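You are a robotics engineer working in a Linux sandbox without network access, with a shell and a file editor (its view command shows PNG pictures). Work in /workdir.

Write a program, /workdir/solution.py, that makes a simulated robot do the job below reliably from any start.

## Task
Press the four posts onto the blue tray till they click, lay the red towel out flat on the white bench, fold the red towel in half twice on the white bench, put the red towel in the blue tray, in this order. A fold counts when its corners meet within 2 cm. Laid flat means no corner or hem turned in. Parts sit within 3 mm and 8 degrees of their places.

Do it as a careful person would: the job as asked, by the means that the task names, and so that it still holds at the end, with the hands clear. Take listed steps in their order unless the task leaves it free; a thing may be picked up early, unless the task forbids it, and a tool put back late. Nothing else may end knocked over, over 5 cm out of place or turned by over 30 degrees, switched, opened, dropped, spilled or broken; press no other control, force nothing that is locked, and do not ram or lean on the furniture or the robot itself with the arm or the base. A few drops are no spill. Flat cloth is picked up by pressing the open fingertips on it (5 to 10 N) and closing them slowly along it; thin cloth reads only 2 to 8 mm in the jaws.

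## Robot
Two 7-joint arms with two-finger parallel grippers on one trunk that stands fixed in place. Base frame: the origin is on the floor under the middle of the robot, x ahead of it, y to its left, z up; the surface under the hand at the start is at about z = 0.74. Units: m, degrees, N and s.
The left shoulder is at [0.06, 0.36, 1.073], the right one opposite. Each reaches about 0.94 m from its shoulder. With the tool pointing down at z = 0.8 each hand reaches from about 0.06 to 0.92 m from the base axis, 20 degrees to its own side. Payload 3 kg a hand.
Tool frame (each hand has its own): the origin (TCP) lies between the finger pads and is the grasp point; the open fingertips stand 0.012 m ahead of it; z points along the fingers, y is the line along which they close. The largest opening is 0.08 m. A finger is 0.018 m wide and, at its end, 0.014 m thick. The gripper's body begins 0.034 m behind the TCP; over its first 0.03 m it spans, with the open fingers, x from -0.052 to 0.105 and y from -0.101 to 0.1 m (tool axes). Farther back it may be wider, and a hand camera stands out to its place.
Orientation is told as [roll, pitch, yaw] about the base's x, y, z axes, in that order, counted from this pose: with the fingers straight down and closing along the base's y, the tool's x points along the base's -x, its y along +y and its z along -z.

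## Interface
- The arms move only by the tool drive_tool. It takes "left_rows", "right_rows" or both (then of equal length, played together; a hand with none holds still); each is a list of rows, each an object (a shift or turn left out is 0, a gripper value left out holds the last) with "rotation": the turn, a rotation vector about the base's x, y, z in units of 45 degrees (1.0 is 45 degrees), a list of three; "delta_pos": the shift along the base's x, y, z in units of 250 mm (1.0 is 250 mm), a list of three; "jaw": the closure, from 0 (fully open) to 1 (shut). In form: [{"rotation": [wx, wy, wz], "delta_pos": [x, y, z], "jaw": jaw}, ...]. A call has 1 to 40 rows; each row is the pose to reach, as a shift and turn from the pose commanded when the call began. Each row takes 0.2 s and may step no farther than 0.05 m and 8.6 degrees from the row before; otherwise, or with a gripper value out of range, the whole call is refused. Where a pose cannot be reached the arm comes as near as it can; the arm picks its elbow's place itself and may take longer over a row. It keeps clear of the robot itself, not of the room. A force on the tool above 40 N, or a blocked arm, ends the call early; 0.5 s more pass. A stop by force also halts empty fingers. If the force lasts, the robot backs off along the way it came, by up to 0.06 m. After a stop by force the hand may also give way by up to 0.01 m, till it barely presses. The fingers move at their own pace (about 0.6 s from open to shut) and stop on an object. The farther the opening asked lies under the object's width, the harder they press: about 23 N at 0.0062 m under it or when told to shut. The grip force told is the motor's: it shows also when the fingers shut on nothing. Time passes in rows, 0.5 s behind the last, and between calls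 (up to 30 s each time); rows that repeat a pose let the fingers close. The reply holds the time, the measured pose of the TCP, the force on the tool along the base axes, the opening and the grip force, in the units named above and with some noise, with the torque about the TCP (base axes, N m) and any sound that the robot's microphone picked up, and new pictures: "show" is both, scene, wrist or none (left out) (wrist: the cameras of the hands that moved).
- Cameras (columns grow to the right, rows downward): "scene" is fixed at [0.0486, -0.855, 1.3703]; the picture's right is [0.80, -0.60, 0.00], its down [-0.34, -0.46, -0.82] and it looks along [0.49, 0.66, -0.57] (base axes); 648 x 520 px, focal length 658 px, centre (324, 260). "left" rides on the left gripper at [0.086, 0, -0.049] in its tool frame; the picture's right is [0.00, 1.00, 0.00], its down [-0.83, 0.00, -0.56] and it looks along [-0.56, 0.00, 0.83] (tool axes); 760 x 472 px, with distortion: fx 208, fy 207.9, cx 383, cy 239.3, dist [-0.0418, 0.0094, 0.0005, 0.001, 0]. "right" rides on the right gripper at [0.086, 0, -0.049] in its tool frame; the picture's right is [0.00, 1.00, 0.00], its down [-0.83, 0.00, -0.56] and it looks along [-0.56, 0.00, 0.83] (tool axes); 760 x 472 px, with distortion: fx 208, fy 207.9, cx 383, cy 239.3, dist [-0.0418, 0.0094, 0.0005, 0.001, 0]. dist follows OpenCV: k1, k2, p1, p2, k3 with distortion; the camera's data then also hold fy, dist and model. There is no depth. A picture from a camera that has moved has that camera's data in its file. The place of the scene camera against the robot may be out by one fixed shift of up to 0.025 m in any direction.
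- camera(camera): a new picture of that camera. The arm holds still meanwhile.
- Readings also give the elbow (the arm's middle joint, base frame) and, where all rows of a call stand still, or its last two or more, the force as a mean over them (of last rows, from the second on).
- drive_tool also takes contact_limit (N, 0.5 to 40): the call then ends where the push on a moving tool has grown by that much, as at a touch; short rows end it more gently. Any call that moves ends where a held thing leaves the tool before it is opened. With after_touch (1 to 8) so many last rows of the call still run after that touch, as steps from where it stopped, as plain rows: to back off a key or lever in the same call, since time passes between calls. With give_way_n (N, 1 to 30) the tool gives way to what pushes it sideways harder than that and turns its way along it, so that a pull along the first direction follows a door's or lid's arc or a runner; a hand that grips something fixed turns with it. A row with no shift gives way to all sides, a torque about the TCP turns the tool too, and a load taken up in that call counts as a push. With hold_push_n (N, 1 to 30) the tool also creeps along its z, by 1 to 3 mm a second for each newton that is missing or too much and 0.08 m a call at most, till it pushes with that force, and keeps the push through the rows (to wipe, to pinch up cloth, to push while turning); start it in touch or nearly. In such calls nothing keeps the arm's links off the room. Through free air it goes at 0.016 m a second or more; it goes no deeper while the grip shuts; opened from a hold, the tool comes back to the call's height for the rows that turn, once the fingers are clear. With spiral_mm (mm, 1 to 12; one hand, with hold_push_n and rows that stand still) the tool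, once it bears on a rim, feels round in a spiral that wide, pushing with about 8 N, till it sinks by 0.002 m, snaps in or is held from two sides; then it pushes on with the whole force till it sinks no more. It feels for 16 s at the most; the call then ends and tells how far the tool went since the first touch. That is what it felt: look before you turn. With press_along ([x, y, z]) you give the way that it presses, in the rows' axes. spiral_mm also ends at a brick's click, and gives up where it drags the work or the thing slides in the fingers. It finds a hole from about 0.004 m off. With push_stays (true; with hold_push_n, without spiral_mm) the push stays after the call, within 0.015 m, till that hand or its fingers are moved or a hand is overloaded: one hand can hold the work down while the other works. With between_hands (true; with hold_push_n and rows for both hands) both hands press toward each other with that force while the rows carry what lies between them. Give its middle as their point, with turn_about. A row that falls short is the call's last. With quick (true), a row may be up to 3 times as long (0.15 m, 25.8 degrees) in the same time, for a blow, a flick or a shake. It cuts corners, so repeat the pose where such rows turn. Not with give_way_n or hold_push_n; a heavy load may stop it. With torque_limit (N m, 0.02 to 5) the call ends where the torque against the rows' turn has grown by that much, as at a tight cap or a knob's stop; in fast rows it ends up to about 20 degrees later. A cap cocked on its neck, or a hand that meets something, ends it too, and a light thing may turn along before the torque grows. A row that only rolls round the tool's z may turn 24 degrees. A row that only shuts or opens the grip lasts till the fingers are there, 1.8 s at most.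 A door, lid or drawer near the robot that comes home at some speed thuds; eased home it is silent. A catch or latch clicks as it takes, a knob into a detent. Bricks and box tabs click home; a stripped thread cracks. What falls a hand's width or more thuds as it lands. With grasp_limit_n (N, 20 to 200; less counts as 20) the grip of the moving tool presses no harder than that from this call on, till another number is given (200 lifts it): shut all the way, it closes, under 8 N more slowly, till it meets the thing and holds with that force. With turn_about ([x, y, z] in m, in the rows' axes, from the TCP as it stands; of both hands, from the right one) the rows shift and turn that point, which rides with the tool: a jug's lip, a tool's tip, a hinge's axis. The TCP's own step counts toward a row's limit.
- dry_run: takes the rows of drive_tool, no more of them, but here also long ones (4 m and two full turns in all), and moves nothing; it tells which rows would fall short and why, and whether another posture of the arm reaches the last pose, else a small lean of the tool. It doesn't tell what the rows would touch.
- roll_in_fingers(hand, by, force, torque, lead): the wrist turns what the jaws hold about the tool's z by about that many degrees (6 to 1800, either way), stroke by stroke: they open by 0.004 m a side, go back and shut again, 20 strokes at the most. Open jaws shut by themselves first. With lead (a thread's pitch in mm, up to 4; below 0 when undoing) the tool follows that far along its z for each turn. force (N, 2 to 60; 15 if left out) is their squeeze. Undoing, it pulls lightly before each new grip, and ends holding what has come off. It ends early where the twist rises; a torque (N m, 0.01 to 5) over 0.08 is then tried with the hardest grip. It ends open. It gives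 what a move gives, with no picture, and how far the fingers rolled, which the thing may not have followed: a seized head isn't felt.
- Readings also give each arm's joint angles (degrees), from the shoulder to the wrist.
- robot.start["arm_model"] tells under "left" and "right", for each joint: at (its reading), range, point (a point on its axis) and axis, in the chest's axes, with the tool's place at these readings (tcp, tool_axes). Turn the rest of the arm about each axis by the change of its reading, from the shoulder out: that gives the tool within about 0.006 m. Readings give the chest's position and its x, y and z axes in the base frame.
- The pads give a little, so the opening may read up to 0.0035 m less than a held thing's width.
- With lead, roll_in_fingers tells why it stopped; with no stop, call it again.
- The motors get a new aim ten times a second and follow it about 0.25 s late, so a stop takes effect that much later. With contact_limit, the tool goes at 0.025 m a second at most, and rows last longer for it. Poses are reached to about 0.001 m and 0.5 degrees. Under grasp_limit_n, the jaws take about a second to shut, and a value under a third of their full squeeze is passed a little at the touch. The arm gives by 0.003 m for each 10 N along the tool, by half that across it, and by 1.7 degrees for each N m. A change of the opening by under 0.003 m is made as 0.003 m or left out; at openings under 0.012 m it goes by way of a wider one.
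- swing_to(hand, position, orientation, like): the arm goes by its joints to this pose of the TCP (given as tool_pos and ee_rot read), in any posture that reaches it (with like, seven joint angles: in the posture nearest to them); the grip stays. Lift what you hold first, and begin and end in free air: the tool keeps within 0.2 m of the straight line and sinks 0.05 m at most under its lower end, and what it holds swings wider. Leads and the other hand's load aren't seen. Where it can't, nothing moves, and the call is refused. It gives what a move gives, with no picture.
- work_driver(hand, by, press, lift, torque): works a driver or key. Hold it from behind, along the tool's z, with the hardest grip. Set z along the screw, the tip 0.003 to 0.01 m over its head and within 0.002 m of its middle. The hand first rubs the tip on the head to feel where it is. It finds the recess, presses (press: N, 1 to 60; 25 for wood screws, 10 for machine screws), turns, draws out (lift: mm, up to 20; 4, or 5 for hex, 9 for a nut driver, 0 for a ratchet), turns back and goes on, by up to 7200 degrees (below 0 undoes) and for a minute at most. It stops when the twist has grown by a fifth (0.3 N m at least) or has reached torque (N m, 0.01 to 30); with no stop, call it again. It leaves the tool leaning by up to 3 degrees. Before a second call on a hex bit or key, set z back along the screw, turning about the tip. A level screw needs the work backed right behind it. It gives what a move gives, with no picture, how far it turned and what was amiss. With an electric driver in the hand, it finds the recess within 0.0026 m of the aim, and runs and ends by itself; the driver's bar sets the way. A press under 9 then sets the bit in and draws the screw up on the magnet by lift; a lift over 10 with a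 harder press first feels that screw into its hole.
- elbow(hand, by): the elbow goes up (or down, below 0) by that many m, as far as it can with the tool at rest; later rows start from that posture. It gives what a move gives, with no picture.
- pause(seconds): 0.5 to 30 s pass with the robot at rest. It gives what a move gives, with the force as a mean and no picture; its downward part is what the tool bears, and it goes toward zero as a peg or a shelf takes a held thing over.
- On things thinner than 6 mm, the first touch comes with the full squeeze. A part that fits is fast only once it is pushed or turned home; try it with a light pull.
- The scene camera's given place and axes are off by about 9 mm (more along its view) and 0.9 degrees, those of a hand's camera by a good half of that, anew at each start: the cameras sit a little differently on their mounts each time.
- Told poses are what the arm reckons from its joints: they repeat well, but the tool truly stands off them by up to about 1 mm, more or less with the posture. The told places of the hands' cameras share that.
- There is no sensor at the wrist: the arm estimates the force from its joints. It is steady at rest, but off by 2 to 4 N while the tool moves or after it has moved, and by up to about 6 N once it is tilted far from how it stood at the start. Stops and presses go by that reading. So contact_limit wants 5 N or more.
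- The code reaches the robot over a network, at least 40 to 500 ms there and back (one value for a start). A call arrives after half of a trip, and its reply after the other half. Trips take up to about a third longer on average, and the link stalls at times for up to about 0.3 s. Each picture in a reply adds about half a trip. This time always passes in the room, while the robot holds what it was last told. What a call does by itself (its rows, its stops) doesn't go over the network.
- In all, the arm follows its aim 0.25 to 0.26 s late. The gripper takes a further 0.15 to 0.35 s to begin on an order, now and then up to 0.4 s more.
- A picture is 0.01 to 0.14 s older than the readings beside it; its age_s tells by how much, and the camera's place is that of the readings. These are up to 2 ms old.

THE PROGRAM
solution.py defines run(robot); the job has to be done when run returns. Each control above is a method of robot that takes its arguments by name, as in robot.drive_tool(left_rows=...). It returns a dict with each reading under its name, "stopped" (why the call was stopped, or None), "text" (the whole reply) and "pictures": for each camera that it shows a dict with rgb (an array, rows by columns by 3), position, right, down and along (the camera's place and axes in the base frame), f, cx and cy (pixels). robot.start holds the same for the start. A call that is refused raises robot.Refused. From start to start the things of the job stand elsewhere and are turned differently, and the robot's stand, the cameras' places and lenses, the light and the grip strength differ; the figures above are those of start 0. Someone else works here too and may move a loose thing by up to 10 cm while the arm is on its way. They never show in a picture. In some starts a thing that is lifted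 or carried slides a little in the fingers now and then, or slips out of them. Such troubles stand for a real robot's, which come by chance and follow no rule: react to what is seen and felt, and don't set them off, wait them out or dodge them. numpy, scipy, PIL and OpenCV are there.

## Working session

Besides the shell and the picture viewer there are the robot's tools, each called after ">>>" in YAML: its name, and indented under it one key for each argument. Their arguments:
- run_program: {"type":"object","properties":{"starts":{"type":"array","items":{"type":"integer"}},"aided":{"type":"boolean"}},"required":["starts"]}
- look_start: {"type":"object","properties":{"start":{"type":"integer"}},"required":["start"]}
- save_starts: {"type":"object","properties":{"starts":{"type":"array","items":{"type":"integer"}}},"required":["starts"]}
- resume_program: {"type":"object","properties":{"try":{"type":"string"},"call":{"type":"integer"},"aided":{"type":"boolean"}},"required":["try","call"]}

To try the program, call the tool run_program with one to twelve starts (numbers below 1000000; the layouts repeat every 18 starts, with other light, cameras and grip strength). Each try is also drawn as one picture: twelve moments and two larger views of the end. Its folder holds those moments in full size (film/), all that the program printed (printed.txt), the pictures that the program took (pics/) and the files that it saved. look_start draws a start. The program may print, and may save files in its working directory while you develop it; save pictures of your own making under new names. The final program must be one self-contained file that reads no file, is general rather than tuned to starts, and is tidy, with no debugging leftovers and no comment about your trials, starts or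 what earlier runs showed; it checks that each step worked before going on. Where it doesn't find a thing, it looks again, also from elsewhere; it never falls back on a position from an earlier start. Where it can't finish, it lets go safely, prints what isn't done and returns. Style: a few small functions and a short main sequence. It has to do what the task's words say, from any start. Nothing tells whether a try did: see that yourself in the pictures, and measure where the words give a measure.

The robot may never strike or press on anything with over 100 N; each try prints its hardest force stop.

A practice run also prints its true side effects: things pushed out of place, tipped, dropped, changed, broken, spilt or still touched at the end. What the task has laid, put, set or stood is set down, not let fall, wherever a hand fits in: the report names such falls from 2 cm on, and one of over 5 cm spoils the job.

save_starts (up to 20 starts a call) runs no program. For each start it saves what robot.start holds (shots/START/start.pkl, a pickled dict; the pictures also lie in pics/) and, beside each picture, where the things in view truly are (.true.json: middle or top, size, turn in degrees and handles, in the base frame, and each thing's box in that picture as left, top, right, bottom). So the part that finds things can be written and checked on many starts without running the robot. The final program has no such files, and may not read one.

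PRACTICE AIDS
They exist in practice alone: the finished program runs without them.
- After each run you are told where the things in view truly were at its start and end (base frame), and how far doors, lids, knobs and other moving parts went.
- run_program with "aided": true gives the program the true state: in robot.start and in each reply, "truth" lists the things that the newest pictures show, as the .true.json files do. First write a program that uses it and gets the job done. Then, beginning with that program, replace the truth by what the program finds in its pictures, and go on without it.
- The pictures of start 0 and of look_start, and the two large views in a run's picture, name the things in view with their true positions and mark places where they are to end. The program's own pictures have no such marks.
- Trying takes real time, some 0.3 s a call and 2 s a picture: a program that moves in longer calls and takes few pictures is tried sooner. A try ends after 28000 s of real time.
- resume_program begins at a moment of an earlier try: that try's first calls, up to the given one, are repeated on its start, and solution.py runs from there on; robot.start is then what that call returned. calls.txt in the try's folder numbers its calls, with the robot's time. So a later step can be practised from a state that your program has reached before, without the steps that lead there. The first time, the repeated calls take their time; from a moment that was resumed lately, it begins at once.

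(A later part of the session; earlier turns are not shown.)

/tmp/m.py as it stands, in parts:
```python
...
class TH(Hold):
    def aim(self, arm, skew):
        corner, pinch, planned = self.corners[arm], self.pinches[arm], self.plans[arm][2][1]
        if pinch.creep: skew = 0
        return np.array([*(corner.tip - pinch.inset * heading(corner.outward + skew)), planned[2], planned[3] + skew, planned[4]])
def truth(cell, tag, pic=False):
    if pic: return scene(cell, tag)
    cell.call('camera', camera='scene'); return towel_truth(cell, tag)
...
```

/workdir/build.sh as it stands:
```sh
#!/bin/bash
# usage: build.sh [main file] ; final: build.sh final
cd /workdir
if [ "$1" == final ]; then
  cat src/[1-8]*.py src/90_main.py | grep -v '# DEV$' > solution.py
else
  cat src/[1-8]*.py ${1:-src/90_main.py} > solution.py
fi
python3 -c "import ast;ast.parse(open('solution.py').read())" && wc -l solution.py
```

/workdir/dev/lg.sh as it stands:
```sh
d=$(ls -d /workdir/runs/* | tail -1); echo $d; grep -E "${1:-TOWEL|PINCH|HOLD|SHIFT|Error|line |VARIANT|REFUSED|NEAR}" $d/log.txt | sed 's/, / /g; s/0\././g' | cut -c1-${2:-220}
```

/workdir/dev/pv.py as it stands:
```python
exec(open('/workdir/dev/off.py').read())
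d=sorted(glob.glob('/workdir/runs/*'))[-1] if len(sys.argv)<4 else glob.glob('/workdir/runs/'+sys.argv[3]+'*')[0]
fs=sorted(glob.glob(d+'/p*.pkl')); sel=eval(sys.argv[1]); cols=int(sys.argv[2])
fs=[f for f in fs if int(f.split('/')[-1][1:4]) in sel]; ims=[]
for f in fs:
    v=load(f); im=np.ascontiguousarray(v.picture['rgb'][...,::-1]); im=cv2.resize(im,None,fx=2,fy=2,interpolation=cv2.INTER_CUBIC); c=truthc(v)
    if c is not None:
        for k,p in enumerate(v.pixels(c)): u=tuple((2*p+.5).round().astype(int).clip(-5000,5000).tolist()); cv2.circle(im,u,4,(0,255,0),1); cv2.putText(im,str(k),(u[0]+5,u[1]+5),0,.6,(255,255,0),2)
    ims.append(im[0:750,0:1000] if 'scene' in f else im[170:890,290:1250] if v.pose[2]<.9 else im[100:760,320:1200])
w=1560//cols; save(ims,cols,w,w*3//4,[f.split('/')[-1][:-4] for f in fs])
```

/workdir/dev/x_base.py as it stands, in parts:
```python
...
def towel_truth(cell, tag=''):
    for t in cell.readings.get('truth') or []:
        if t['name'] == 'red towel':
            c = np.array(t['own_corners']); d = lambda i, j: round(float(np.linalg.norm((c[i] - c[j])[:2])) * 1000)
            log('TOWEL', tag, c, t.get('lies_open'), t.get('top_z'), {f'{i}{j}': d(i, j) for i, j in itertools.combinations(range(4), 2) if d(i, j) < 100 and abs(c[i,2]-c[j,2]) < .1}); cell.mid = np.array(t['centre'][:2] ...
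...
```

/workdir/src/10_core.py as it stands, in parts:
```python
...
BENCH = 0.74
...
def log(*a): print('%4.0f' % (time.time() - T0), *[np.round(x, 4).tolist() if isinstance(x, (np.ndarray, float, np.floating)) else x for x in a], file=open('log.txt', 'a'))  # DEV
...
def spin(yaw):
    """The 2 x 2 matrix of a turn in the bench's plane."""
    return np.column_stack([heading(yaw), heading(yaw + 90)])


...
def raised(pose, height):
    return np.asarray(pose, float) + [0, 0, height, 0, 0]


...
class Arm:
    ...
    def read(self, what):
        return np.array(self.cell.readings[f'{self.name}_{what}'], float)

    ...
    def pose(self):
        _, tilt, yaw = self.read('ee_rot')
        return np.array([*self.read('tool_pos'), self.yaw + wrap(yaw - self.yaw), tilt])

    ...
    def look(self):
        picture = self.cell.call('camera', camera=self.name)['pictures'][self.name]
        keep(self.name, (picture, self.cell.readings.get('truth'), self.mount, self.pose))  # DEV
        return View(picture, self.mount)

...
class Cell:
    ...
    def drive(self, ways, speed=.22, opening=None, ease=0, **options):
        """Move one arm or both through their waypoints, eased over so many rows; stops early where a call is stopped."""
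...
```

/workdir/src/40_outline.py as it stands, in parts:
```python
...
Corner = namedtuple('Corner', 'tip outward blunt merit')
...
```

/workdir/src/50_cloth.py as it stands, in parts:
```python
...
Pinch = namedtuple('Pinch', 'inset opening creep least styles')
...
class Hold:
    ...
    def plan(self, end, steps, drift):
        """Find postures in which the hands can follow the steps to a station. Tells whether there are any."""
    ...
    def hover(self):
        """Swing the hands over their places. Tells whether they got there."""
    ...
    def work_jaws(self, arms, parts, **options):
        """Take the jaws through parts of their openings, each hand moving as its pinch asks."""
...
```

View /workdir/v/a.png

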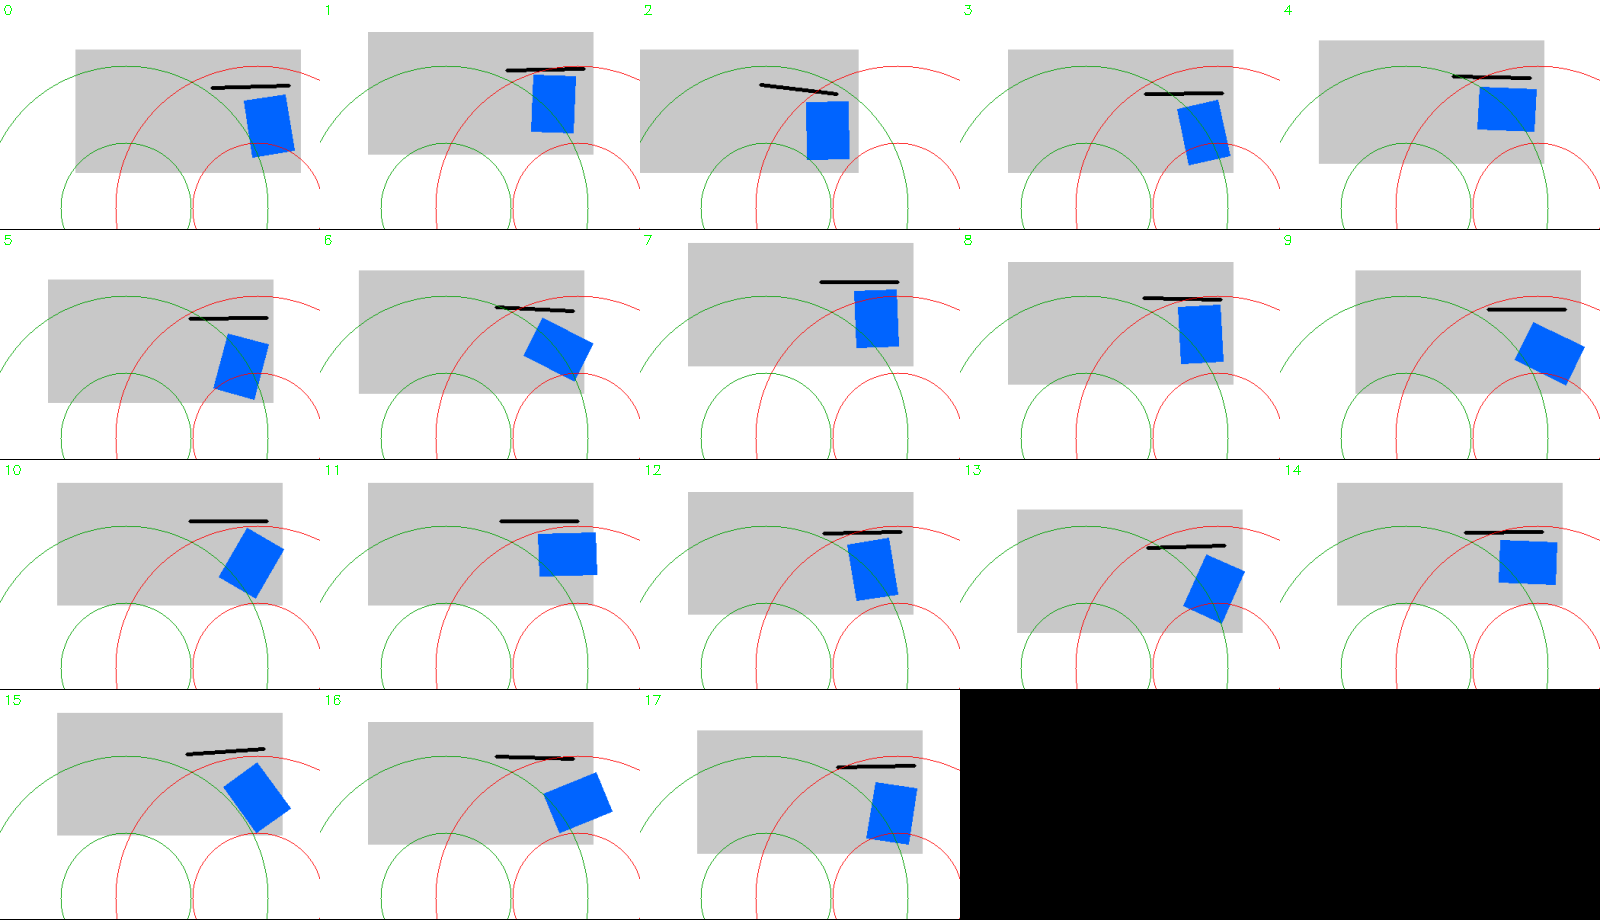

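```bash
cd /workdir && cat >> dev/x6.py <<'E'
def rel(cell, tag, outs, idx, pic=False):
    c = truth(cell, '') if not pic else None
    if pic:
        for arm in outs: arm.look()
        c = towel_truth(cell)
    for arm, out in outs.items():
        r = np.c_[(c[idx[arm], :2] - arm.pose[:2]) @ spin(out), c[idx[arm], 2] - BENCH]
        log('REL', tag, arm.name, (1000 * r).round().astype(int), 'gap', int(1000 * np.linalg.norm(r[0, :2] - r[1, :2])), 'h', round(1000 * (arm.pose[2] - BENCH)), 'w', arm.read('grip_width'))
def lab(cell, r=(.012, .06), l=(.012, .06), force=5, cycles=1):
    c = towel_truth(cell); R, L = cell.right, cell.left; idx = {R: [1, 2], L: [0, 3]}; outs = {R: -136, L: -46}
    styles = [(180, t, -t / 30) for t in (0, -15)]
    for n in range(cycles):
        c = truth(cell, 'start')
        hold = TH(cell, {a: (Corner(c[idx[a], :2].mean(0), outs[a], 0, 1), Pinch(*v, 0, .0005, styles)) for a, v in ((R, r), (L, l))}, -91)
        assert hold.plan(hold.start, [(.03, .1), (0, .004)], 0)
        if not n: assert hold.hover()
        grips = {a: hold.aim(a, 0) for a in outs}
        hold.work_jaws(grips, [1])
        cell.drive({arm: [raised(grip, .03), raised(grip, .002)] for arm, grip in grips.items()}, speed=.1); rel(cell, 'before', outs, idx)
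        hold.work_jaws(grips, [1] * 4 + [*np.linspace(1, 0, 9), 0], hold_push_n=force); rel(cell, 'closed', outs, idx, True)
        cell.drive({a: [raised(g, .03), raised(g, .12) + [0, .05, 0, 0, 0]] for a, g in grips.items()}, speed=.1); rel(cell, 'lifted', outs, idx, True)
        cell.drive({a: [raised(g, .04) + [0, .02, 0, 0, 0], raised(g, .003)] for a, g in grips.items()}, speed=.1)
        hold.work_jaws(grips, [.6]); cell.drive({a: [raised(g, .05)] for a, g in grips.items()}, speed=.1); rel(cell, 'away', outs, idx, True)
E
echo "lab, {}" > dev/queue; cat dev/x_base.py dev/x6.py > /tmp/m.py; ./build.sh /tmp/m.py; sed -i 's/im\[170:890,290:1250\] if v.pose\[2\]<.9/im[330:810,446:1086] if v.pose[2]<.9/' dev/pv.py
```

```text
1375 solution.py
```

>>> resume_program:
  try: "040_start1"
  call: 184
  aided: true

```text
start 1: the program ran to its end; ended at 377 s after 1 calls; force stops 0; side effects: none; picture: runs/043_start1/film.png
truly, at the start (base frame, m): blue tray middle [0.63, -0.227, 0.755], turned 88.0 degrees; yellow post middle [0.491, 0.0, 0.75], turned -133.0 degrees; yellow post middle [0.749, 0.073, 0.75], turned 139.0 degrees; yellow post middle [0.622, 0.064, 0.75], turned -41.0 degrees; yellow post middle [0.4, -0.058, 0.75], turned 81.0 degrees; red towel middle [0.621, 0.287, 0.761], its own corners [[0.538, 0.173, 0.741], [0.605, 0.211, 0.742], [0.756, 0.262, 0.741], [0.588, 0.446, 0.741]], 24% lying open; white bench top [0.693, 0.17, 0.74], turned 90.0 degrees; towel tray top [0.63, -0.227, 0.745], turned 88.0 degrees; leaflet middle [0.914, -0.182, 0.873], turned -89.0 degrees
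truly, at the end (base frame, m): blue tray middle [0.631, -0.226, 0.755], turned 88.0 degrees; yellow post middle [0.782, -0.344, 0.784], turned -139.0 degrees; yellow post middle [0.474, -0.336, 0.784], turned 48.0 degrees; yellow post middle [0.48, -0.108, 0.784], turned 119.0 degrees; yellow post middle [0.788, -0.116, 0.784], turned 138.0 degrees; red towel middle [0.578, 0.092, 0.742], its own corners [[0.754, -0.036, 0.741], [0.401, -0.031, 0.741], [0.403, -0.027, 0.761], [0.746, -0.037, 0.745]], 50% lying open; white bench top [0.693, 0.17, 0.74], turned 90.0 degrees; towel tray top [0.631, -0.226, 0.745], turned 88.0 degrees; leaflet middle [0.914, -0.182, 0.873], turned -89.0 degrees
FAILED
```

```bash
cd /workdir && bash dev/lg.sh 'REL|Error|line |VARIANT|NEAR'; python3 dev/pv.py 'range(1,7)' 3
```

```text
/workdir/runs/043_start1
   1 VARIANT lab {}
  File "solution.py" line 1270 in run
  File "solution.py" line 1320 in experiment
  File "solution.py" line 1367 in lab
AssertionErrorTraceback (most recent call last):
  File "/workdir/dev/pv.py", line 10, in <module>
    w=1560//cols; save(ims,cols,w,w*3//4,[f.split('/')[-1][:-4] for f in fs])
                  ~~~~^^^^^^^^^^^^^^^^^^^^^^^^^^^^^^^^^^^^^^^^^^^^^^^^^^^^^^^
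  File "<string>", line 53, in save
  File "/workdir/dev/mont.py", line 14, in mont
    return np.vstack([np.hstack(out[i:i+cols]) for i in range(0,len(out),cols)])
           ~~~~~~~~~^^^^^^^^^^^^^^^^^^^^^^^^^^^^^^^^^^^^^^^^^^^^^^^^^^^^^^^^^^^^
    return _nx.concatenate(arrs, 0, dtype=dtype, casting=casting)
           ~~~~~~~~~~~~~~~^^^^^^^^^^^^^^^^^^^^^^^^^^^^^^^^^^^^^^^
ValueError: need at least one array to concatenate
```

View /workdir/v/a.png

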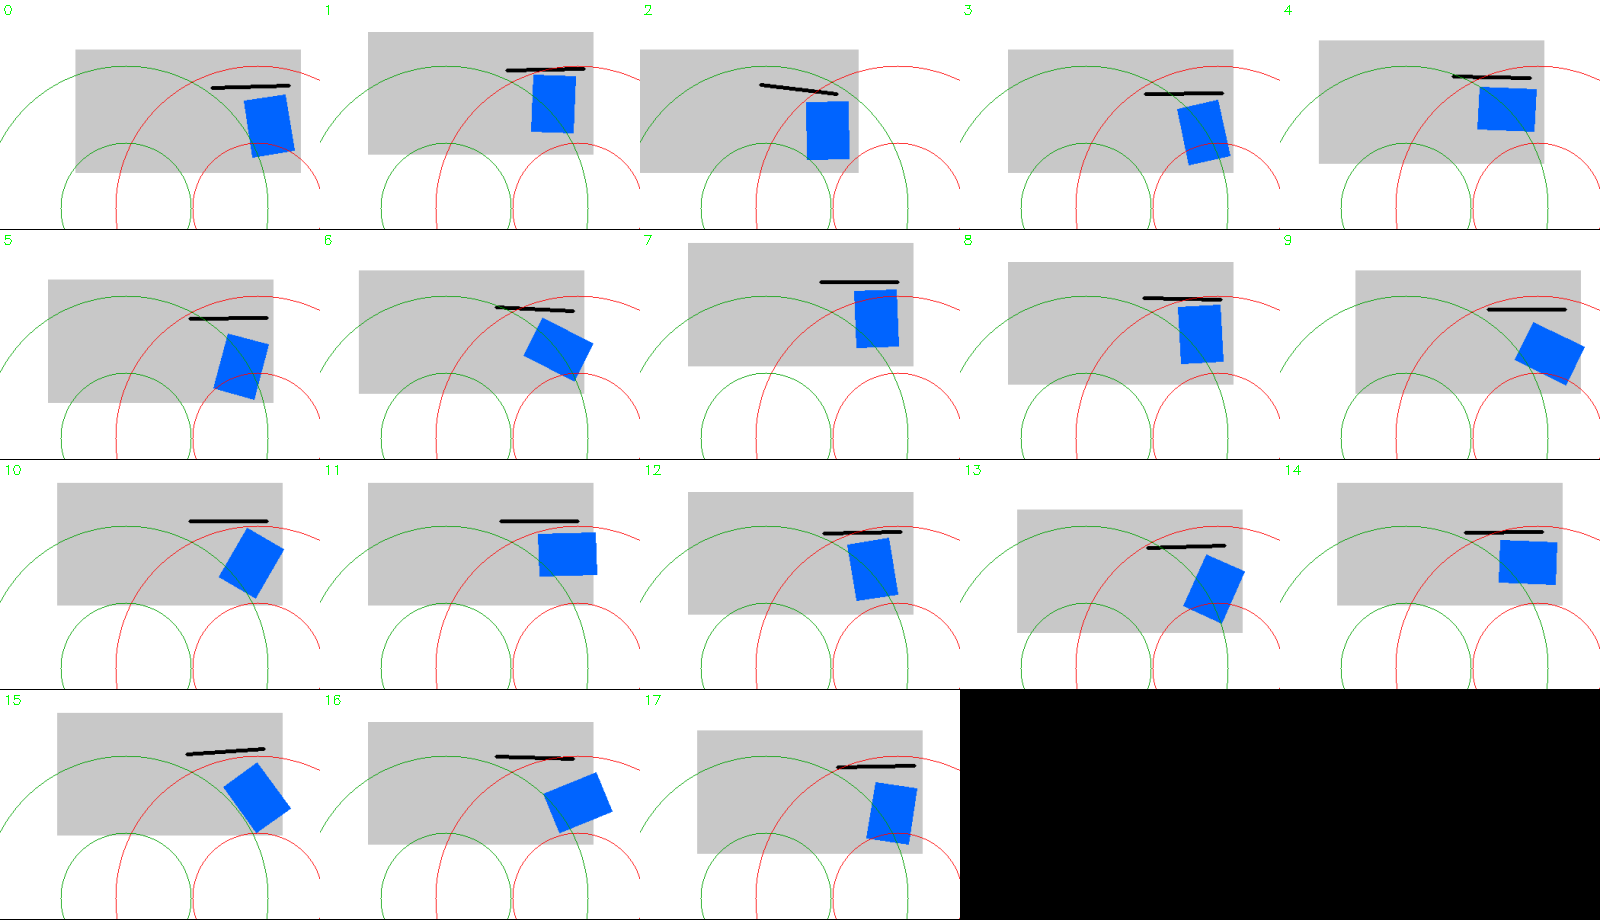

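```bash
cd /workdir; ls; ls dev src; wc -l src/*; cat src/10_core.py
```

```text
build.sh
dev
pics
runs
shots
solution.py
src
start0
v
dev:
all.sh
base0.py
feas.py
fitik.py
geo.py
grid.py
kin.py
lg.sh
m_posts.py
mont.py
off.py
old50.py
old60.py
pads.py
pv.py
queue
show.py
t1.py
t2.py
t3.py
t4.py
t5.py
tA.py
tB.py
tcal.py
tdiag.py
tleaf.py
tout.py
tplan.py
tshape.py
tshow.py
tvis.py
vis.py
wrist.py
x1.py
x2.py
x3.py
x4.py
x5.py
x6.py
x_base.py
x_fold.py
z50.py
z60.py

src:
10_core.py
20_vision.py
30_posts.py
40_outline.py
50_cloth.py
60_towel.py
  358 src/10_core.py
  233 src/20_vision.py
  224 src/30_posts.py
   85 src/40_outline.py
  188 src/50_cloth.py
  160 src/60_towel.py
 1248 total
"""Fit four posts to a tray, spread a towel, fold it twice and lay it in the tray.

A pose is (x, y, z, yaw, tilt): the TCP's place, the turn about the vertical and the lean about
the line along which the fingers close. Units are m, degrees, N and s.
"""
import itertools
from collections import namedtuple

import cv2
import numpy as np
from scipy.ndimage import minimum_filter1d
from scipy.optimize import least_squares
from scipy.spatial import cKDTree
from scipy.spatial.transform import Rotation
import pickle, time, traceback  # DEV

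BENCH = 0.74
BENCH_DEPTH, BENCH_LEFT = 0.67, 1.01  # its depth, and how far it runs on to the left of the tray
TRAY_HALF = np.array([0.125, 0.165])
TRAY_FLOOR, TRAY_RIM, PIN_TOP = BENCH + 0.005, BENCH + 0.016, BENCH + 0.03
PINS = np.array([(1, 1), (1, -1), (-1, -1), (-1, 1)]) * [0.1147, 0.1547]
POST_LENGTH, POST_RADIUS = 0.055, 0.0102
LEAFLET_HALF, LEAFLET_HEIGHT, LEAFLET_SLOPE = 0.21, 0.27, 57
TOWEL = np.array([0.35, 0.5])
T0 = time.time()  # DEV
def log(*a): print('%4.0f' % (time.time() - T0), *[np.round(x, 4).tolist() if isinstance(x, (np.ndarray, float, np.floating)) else x for x in a], file=open('log.txt', 'a'))  # DEV
def keep(name, thing, n=[0]): n[0] += 1; pickle.dump(thing, open(f'p{n[0]:03d}_{name}.pkl', 'wb')); log('kept', n[0], name)  # DEV


class Unfinished(Exception):
    """A step of the job could not be done."""


# ---------------------------------------------------------------- geometry

def heading(yaw):
    return np.array([np.cos(np.radians(yaw)), np.sin(np.radians(yaw))])


def bearing(vector):
    return np.degrees(np.arctan2(vector[1], vector[0]))


def unit(vector):
    return vector / max(np.linalg.norm(vector), 1e-9)


def wrap(angle):
    return (angle + 180) % 360 - 180


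def spin(yaw):
    """The 2 x 2 matrix of a turn in the bench's plane."""
    return np.column_stack([heading(yaw), heading(yaw + 90)])


def tool_axes(pose, roll=0):
    pose = np.asarray(pose, float)
    angles = np.stack([np.zeros(pose.shape[:-1]) + roll, pose[..., 4], pose[..., 3]], -1)
    return Rotation.from_euler('xyz', angles, degrees=True).as_matrix() * [-1, 1, -1]


def raised(pose, height):
    return np.asarray(pose, float) + [0, 0, height, 0, 0]


def densify(ways, step, turn):
    """Cut ways (count, waypoints, 5) into equally many short steps; the first pose is left out."""
    poses = []
    for a, b in zip(ways.swapaxes(0, 1), ways.swapaxes(0, 1)[1:]):
        need = max(np.linalg.norm((b - a)[:, :3], axis=1).max() / step,
                   np.linalg.norm((b - a)[:, 3:], axis=1).max() / turn, 1)
        count = int(np.ceil(need))
        poses += [a + (b - a) * k / count for k in range(1, count + 1)]
    return np.stack(poses, 1)


# ---------------------------------------------------------------- the arms

# Spheres (x, y, z, radius in the tool's frame) that cover the hand, its camera and the wrist.
HAND = np.array([(0, y, z, r) for y in (-.078, -.04, 0, .04, .078) for z, r in ((-.056, .023), (-.082, .031))]
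                + [(-.04, 0, -.067, .017), (-.04, 0, -.088, .017), (.095, 0, -.069, .019), (.06, 0, -.085, .012),
                   (0, .05, -.13, .045), (0, -.05, -.13, .045), (0, 0, -.15, .055), (0, 0, -.2, .06), (0, 0, -.25, .06)])
CAMERA = np.array([0.086, 0, -0.049])
MAX_OPENING = 0.08
# Postures from which the search for joint angles sets out.
POSTURES = np.array([(-swivel, 25, swivel, 110, twist, 50, roll) for swivel, twist in ((0, 0), (30, -60), (-30, 60), (0, 80), (0, -80))
                     for roll in (-150, -45, 60)], float)


def gap_between(ours, theirs, radii):
    """The least gap between the spheres of two arms. The links count slimmer here, for the robot guards them itself."""
    radii = np.minimum(radii, .07)
    return (np.linalg.norm(ours[:, :, None] - theirs[:, None], axis=3) - radii[:, None] - radii).min((1, 2)) - .012


class Arm:
    """One arm: its latest readings, its kinematics and the correction of its camera's mount."""

    def __init__(self, cell, name):
        model, chest = cell.robot.start['arm_model'][name], np.array(cell.robot.start['chest position'])
        self.cell, self.name, self.side = cell, name, 1 if name == 'left' else -1
        self.zero = np.array(model['at'])
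        self.low, self.high = np.array(model['range']).T + [[7], [-7]]
        self.low[3], self.high[3], self.low[5] = 38, self.high[3] + 3, -8
        self.points, self.axes = np.array(model['point']) + chest, np.array(model['axis'])
        self.tcp, self.frame = np.array(model['tcp']) + chest, np.array(model['tool_axes']).T
        self.shoulder = self.points[0, :2]
        self.mount = np.zeros(6)
        self.yaw, self.aim = 0.0, None

    def read(self, what):
        return np.array(self.cell.readings[f'{self.name}_{what}'], float)

    @property
    def pose(self):
        _, tilt, yaw = self.read('ee_rot')
        return np.array([*self.read('tool_pos'), self.yaw + wrap(yaw - self.yaw), tilt])

    @property
    def origin(self):
        """The place and the tool axes that rows count from: those last commanded if known, else those measured."""
        if self.aim is not None and np.linalg.norm((self.aim - self.pose)[:3]) < .005:
            return self.aim[:3], tool_axes(self.aim)
        return self.pose[:3], tool_axes(self.pose, self.read('ee_rot')[0])

    @property
    def other(self):
        return self.cell.right if self is self.cell.left else self.cell.left

    def forward(self, joints):
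        """TCPs, tool axes, joint points and joint axes for many sets of joint angles."""
        turn, shift = np.tile(np.eye(3), (len(joints), 1, 1)), np.zeros((len(joints), 3))
        points, axes = [], []
        for point, axis, change in zip(self.points, self.axes, (joints - self.zero).T):
            points.append(turn @ point + shift)
            axes.append(turn @ axis)
            turn = turn @ Rotation.from_rotvec(np.outer(change, axis), degrees=True).as_matrix()
            shift = points[-1] - turn @ point
        return turn @ self.tcp + shift, turn @ self.frame, np.stack(points, 1), np.stack(axes, 1)

    def inverse(self, poses, joints, rounds=4):
        """Joint angles that reach the poses by the least change from those given; and which poses are reached."""
        wanted = tool_axes(poses)
        for left in range(rounds, -1, -1):
            tcp, frame, points, axes = self.forward(joints)
            twist = Rotation.from_matrix(wanted @ frame.swapaxes(1, 2)).as_rotvec()
            error = np.hstack([poses[:, :3] - tcp, .25 * twist])
            if not left:
                return joints, np.linalg.norm(error, axis=1) < .002
            jacobian = np.concatenate([np.cross(axes, tcp[:, None] - points), .25 * axes], 2)
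            change = jacobian @ np.linalg.solve(jacobian.swapaxes(1, 2) @ jacobian + 2e-4 * np.eye(6), error[..., None])
            change = np.degrees(change[..., 0])
            joints = np.clip(joints + change / np.maximum(1, np.abs(change).max(1)[:, None] / 25), self.low, self.high)

    def spheres(self, joints, opening):
        """Centres and radii of spheres round the fingers, the hand and the forearm."""
        fingers = [(0, side * (opening / 2 + out), z, r) for side in (-1, 1)
                   for out, z, r in ((.007, .001, .009), (.012, -.02, .012))]
        hand = np.vstack([fingers, HAND])
        tcp, frame, points, axes = self.forward(joints)
        wrist, elbow, across = points[:, 5], points[:, 3], .07 * axes[:, 5]
        links = [wrist, wrist + across, wrist - across, .7 * wrist + .3 * elbow, .35 * wrist + .65 * elbow, elbow]
        centres = np.hstack([tcp[:, None] + hand[:, :3] @ frame.swapaxes(1, 2), np.stack(links, 1)])
        return centres, np.r_[hand[:, 3], .085, .075, .075, .1, .09, .11]

    def discomfort(self, joints, opening, margin=.001, alone=False):
        """How near postures come to things and to the joints' limits: infinite where the arm would touch."""
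        centres, radii = self.spheres(joints, opening)
        gaps = self.cell.clearance(centres) - radii
        if not alone:
            others = self.other.spheres(self.other.read('joint angles')[None], MAX_OPENING)[0]
            gaps = np.where(gap_between(centres, others, radii)[:, None] > 0, gaps, 0)
        slack = np.minimum(joints - self.low, self.high - joints).min(1)
        strain = np.maximum(0, 1 - slack / 25) + np.maximum(0, np.abs(joints[:, 2]) / 40 - .5)
        strain += np.maximum(0, 1 - gaps[:, 4:14].min(1) / .03) + 2 * np.maximum(0, 1 - gaps[:, 18:].min(1) / .05)
        return np.where(gaps.min(1) > margin, strain, np.inf)

    def rate(self, ways, joints, opening=MAX_OPENING, alone=False):
        """The worst discomfort along each way, begun in its own posture; infinite where the arm can't follow."""
        costs, joints = np.zeros(len(ways)), joints.copy()
        for poses in densify(ways, .04, 12).swapaxes(0, 1):
            alive = np.isfinite(costs)
            if alive.any():
                joints[alive], reached = self.inverse(poses[alive], joints[alive])
                here = np.where(reached, self.discomfort(joints[alive], opening, alone=alone), np.inf)
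                costs[alive] = np.maximum(costs[alive], here)
        return costs

    def rate_swings(self, postures):
        """The cost of going by the joints from the present posture to each of others."""
        start, costs = self.read('joint angles'), np.zeros(len(postures))
        ends = self.forward(np.vstack([start, postures]))[0]
        for part in np.arange(.1, .95, .1):
            joints = start + part * (postures - start)
            tcp = self.forward(joints)[0]
            astray = np.linalg.norm(tcp - (1 - part) * ends[0] - part * ends[1:], axis=1) > .18
            astray |= tcp[:, 2] < np.minimum(ends[0, 2], ends[1:, 2]) - .04
            costs[astray | np.isinf(self.discomfort(joints, MAX_OPENING, margin=.02, alone=True))] = np.inf
        return costs + np.abs(postures - start).max(1) / 200

    def plan(self, ways, extra=0, swing=True, worst=4, count=4, **options):
        """Postures in which to begin some of the ways, as (cost, posture, way), the best first."""
        ways = np.array([[way[0], *way] for way in ways], float)
        extra = np.repeat(np.zeros(len(ways)) + extra, len(POSTURES))
        ways, seeds = np.repeat(ways, len(POSTURES), 0), np.tile(POSTURES, (len(ways), 1))
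        seeds[:, 0] -= self.side * bearing((ways[:, 0, :2] - self.shoulder).T)
        postures, reached = self.inverse(ways[:, 0], seeds, rounds=20)
        costs = np.where(reached, extra, np.inf)
        if reached.any():
            costs[reached] += self.rate(ways[reached], postures[reached], **options)
        good = costs - extra < worst
        costs[~good] = np.inf
        if good.any() and swing:
            costs[good] += self.rate_swings(postures[good])
        log('plan', self.name, len(ways), reached.sum(), good.sum(), np.isfinite(costs).sum(), costs.min(), 'q', postures[costs.argmin()].round())  # DEV
        return [(costs[k], postures[k], ways[k, 1:]) for k in np.argsort(costs)[:count] if np.isfinite(costs[k])]

    def swing(self, ways, **options):
        """Swing to the first pose of the handiest of several ways, and return that way; or None."""
        way = self.take_up(self.plan(ways, **options))
        if way is None and self.pose[2] < 1.04 and self.plan(ways, swing=False, **options):
            self.park()
            way = self.take_up(self.plan(ways, **options))
        return way

    def take_up(self, plans):
        for _, posture, way in plans:
            try:
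                reply = self.cell.call('swing_to', hand=self.name, position=way[0, :3].tolist(), like=posture.tolist(),
                                       orientation=[0.0, float(way[0, 4]), float(wrap(way[0, 3]))])
            except self.cell.robot.Refused as e:  # DEV
                log('REFUSED', e); continue  # DEV
            except self.cell.robot.Refused:
                continue
            self.yaw, self.aim = way[0, 3], None if reply['stopped'] else way[0]
            return None if reply['stopped'] else way
        return None

    def park(self):
        """Take the hand up and to its own side of the work."""
        home = np.array([.42, self.cell.tray[1] + (.72 if self.side > 0 else -.05), 1.05, 0, 15])
        if np.linalg.norm((self.pose - home)[:3]) < .01 or self.take_up(self.plan([[home]])) is not None:
            return
        self.move([[*self.pose[:2], max(1, self.pose[2]), self.pose[3], 15]])
        if self.take_up(self.plan([[home]]) + self.plan([[home]], swing=False)) is None:
            raise Unfinished(f'the {self.name} hand could not be moved aside')

    def move(self, way, **options):
        return self.cell.drive({self: way}, **options)

    def set_jaws(self, openings, **options):
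        rows = [{'jaw': float(1 - opening / MAX_OPENING)} for opening in openings]
        return self.cell.call('drive_tool', **{f'{self.name}_rows': rows}, **options)

    def look(self):
        picture = self.cell.call('camera', camera=self.name)['pictures'][self.name]
        keep(self.name, (picture, self.cell.readings.get('truth'), self.mount, self.pose))  # DEV
        return View(picture, self.mount)

    def look_at(self, spot, distance, yaws=(0,), tilts=(15, 0, -15, -30)):
        """A picture of a spot on the bench, from as steep above as the arm can manage; or None."""
        ways, extra = [], []
        for yaw, tilt in itertools.product(yaws, tilts):
            axes = tool_axes([0, 0, 0, yaw, tilt])
            eye = np.array([*spot, BENCH]) - distance * axes @ [-.36, 0, .93]
            ways.append([(*(eye - axes @ CAMERA), yaw, tilt)])
            extra.append((tilts[0] - tilt) / 15)
        return None if self.swing(ways, extra=extra) is None else self.look()


class Cell:
    """The robot and what is known of the things round it."""

    def __init__(self, robot):
        self.robot, self.readings = robot, dict(robot.start)
        self.left, self.right = Arm(self, 'left'), Arm(self, 'right')
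        self.tray = self.leaflet = self.heap = self.front = self.end = None
        self.loose, self.fitted = [], []

    def call(self, control, **arguments):
        reply = getattr(self.robot, control)(**arguments)
        self.readings.update(reply)
        if reply.get('stopped') or 'hold_push_n' in arguments:
            self.left.aim = self.right.aim = None
        if control != 'camera':  # DEV
            for arm in (self.left, self.right):  # DEV
                if f'{arm.name}_rows' in arguments or arguments.get('hand') == arm.name: log('  t', reply['time_s'], arm.name, arm.pose, 'F', arm.read('ft_force'), 'w', arm.read('grip_width'), arm.read('grip_force'), 'q', arm.read('joint angles').round())  # DEV
            extra = [l for l in reply['text'].split('\n') if not l.startswith(('left', 'right', 'chest', 'time_s'))]  # DEV
            if extra: log('     ', extra)  # DEV
        return reply

    def drive(self, ways, speed=.22, opening=None, ease=0, **options):
        """Move one arm or both through their waypoints, eased over so many rows; stops early where a call is stopped."""
        arms = list(ways)
        paths = densify(np.array([[arm.pose, *ways[arm]] for arm in arms], float), speed * .2, 8)
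        while True:
            turned = np.abs(paths[:, :40 - ease, 3] - [[arm.pose[3]] for arm in arms]).max(0)
            count = max(1, np.cumprod(turned < 160).sum())
            rows = {}
            for arm, path in zip(arms, paths[:, :count]):
                place, axes = arm.origin
                padded = np.vstack([*[arm.pose] * ease, path, *[path[-1]] * ease])
                path = np.mean([padded[lag:lag + count + ease] for lag in range(ease + 1)], 0)
                turns = Rotation.from_matrix(tool_axes(path) @ axes.T).as_rotvec(degrees=True) / 45
                shifts = (path[:, :3] - place) / .25
                jaw = {} if opening is None else {'jaw': float(1 - opening / MAX_OPENING)}
                rows[f'{arm.name}_rows'] = [{'delta_pos': s.tolist(), 'rotation': t.tolist(), **jaw}
                                            for s, t in zip(shifts, turns)]
                arm.yaw, arm.aim = (arm.pose[3] + path[-1, 3]) / 2, None if arm.aim is None else path[-1]
            reply = self.call('drive_tool', **rows, **options)
            for arm in arms:
                arm.yaw = arm.pose[3]
            paths = paths[:, count:]
            if reply['stopped'] or not paths.shape[1]:
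                return reply
            if any(np.linalg.norm(path[0, :3] - arm.pose[:3]) > .049 for arm, path in zip(arms, paths)):
                return {**reply, 'stopped': 'the arm fell short'}

    def pins(self):
        return self.tray[:2] + PINS @ spin(self.tray[2]).T

    def beside_tray(self, spots):
        """How far spots lie outside the tray's outline (below 0 inside)."""
        return (np.abs((spots - self.tray[:2]) @ spin(self.tray[2])) - TRAY_HALF).max(-1)

    def before_leaflet(self, spots, z):
        if self.leaflet is None:
            return np.ones(spots.shape[:-1])
        behind, aside = np.moveaxis((spots - self.leaflet[:2]) @ spin(self.leaflet[2]), -1, 0)
        up, out = heading(LEAFLET_SLOPE)
        beyond = np.maximum(np.abs(aside) - LEAFLET_HALF, z - BENCH - LEAFLET_HEIGHT)
        return np.maximum(up * (z - BENCH) - out * behind, beyond) - .004

    def from_heap(self, spots):
        return self.heap.query(spots)[0] if self.heap else np.ones(spots.shape[:-1])

    def clearance(self, points):
        """Distance of points from the bench, the walls and the rigid things on the bench."""
        spots, z = points[..., :2], points[..., 2]
        gaps = [z - BENCH, self.before_leaflet(spots, z), np.hypot(self.from_heap(spots), np.maximum(z - BENCH - .02, 0))]
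        for arm in (self.left, self.right):
            gaps.append(np.hypot(np.linalg.norm(spots - arm.shoulder, axis=-1), np.maximum(z - 1.1, 0)) - .115)
        if self.front is not None:
            gaps += [self.front + BENCH_DEPTH - spots[..., 0], self.end - spots[..., 1]]
        if self.tray is not None:
            outside = self.beside_tray(spots)
            gaps += [np.hypot(np.maximum(np.abs(outside + .002) - .002, 0), np.maximum(z - TRAY_RIM, 0)),
                     np.maximum(outside, z - TRAY_FLOOR)]
            for index, pin in enumerate(self.pins()):
                top, radius = (TRAY_RIM + .047, .011) if index in self.fitted else (PIN_TOP - .008, .009)
                gaps.append(np.hypot(np.linalg.norm(spots - pin, axis=-1), np.maximum(z - top, 0)) - radius)
        for post in self.loose:
            along, across = np.moveaxis((spots - post[:2]) @ spin(post[2]), -1, 0)
            gaps.append(np.sqrt(np.maximum(np.abs(along) - .02, 0) ** 2 + across ** 2 + (z - BENCH - .01) ** 2) - .011)
        return np.minimum.reduce(gaps)
```

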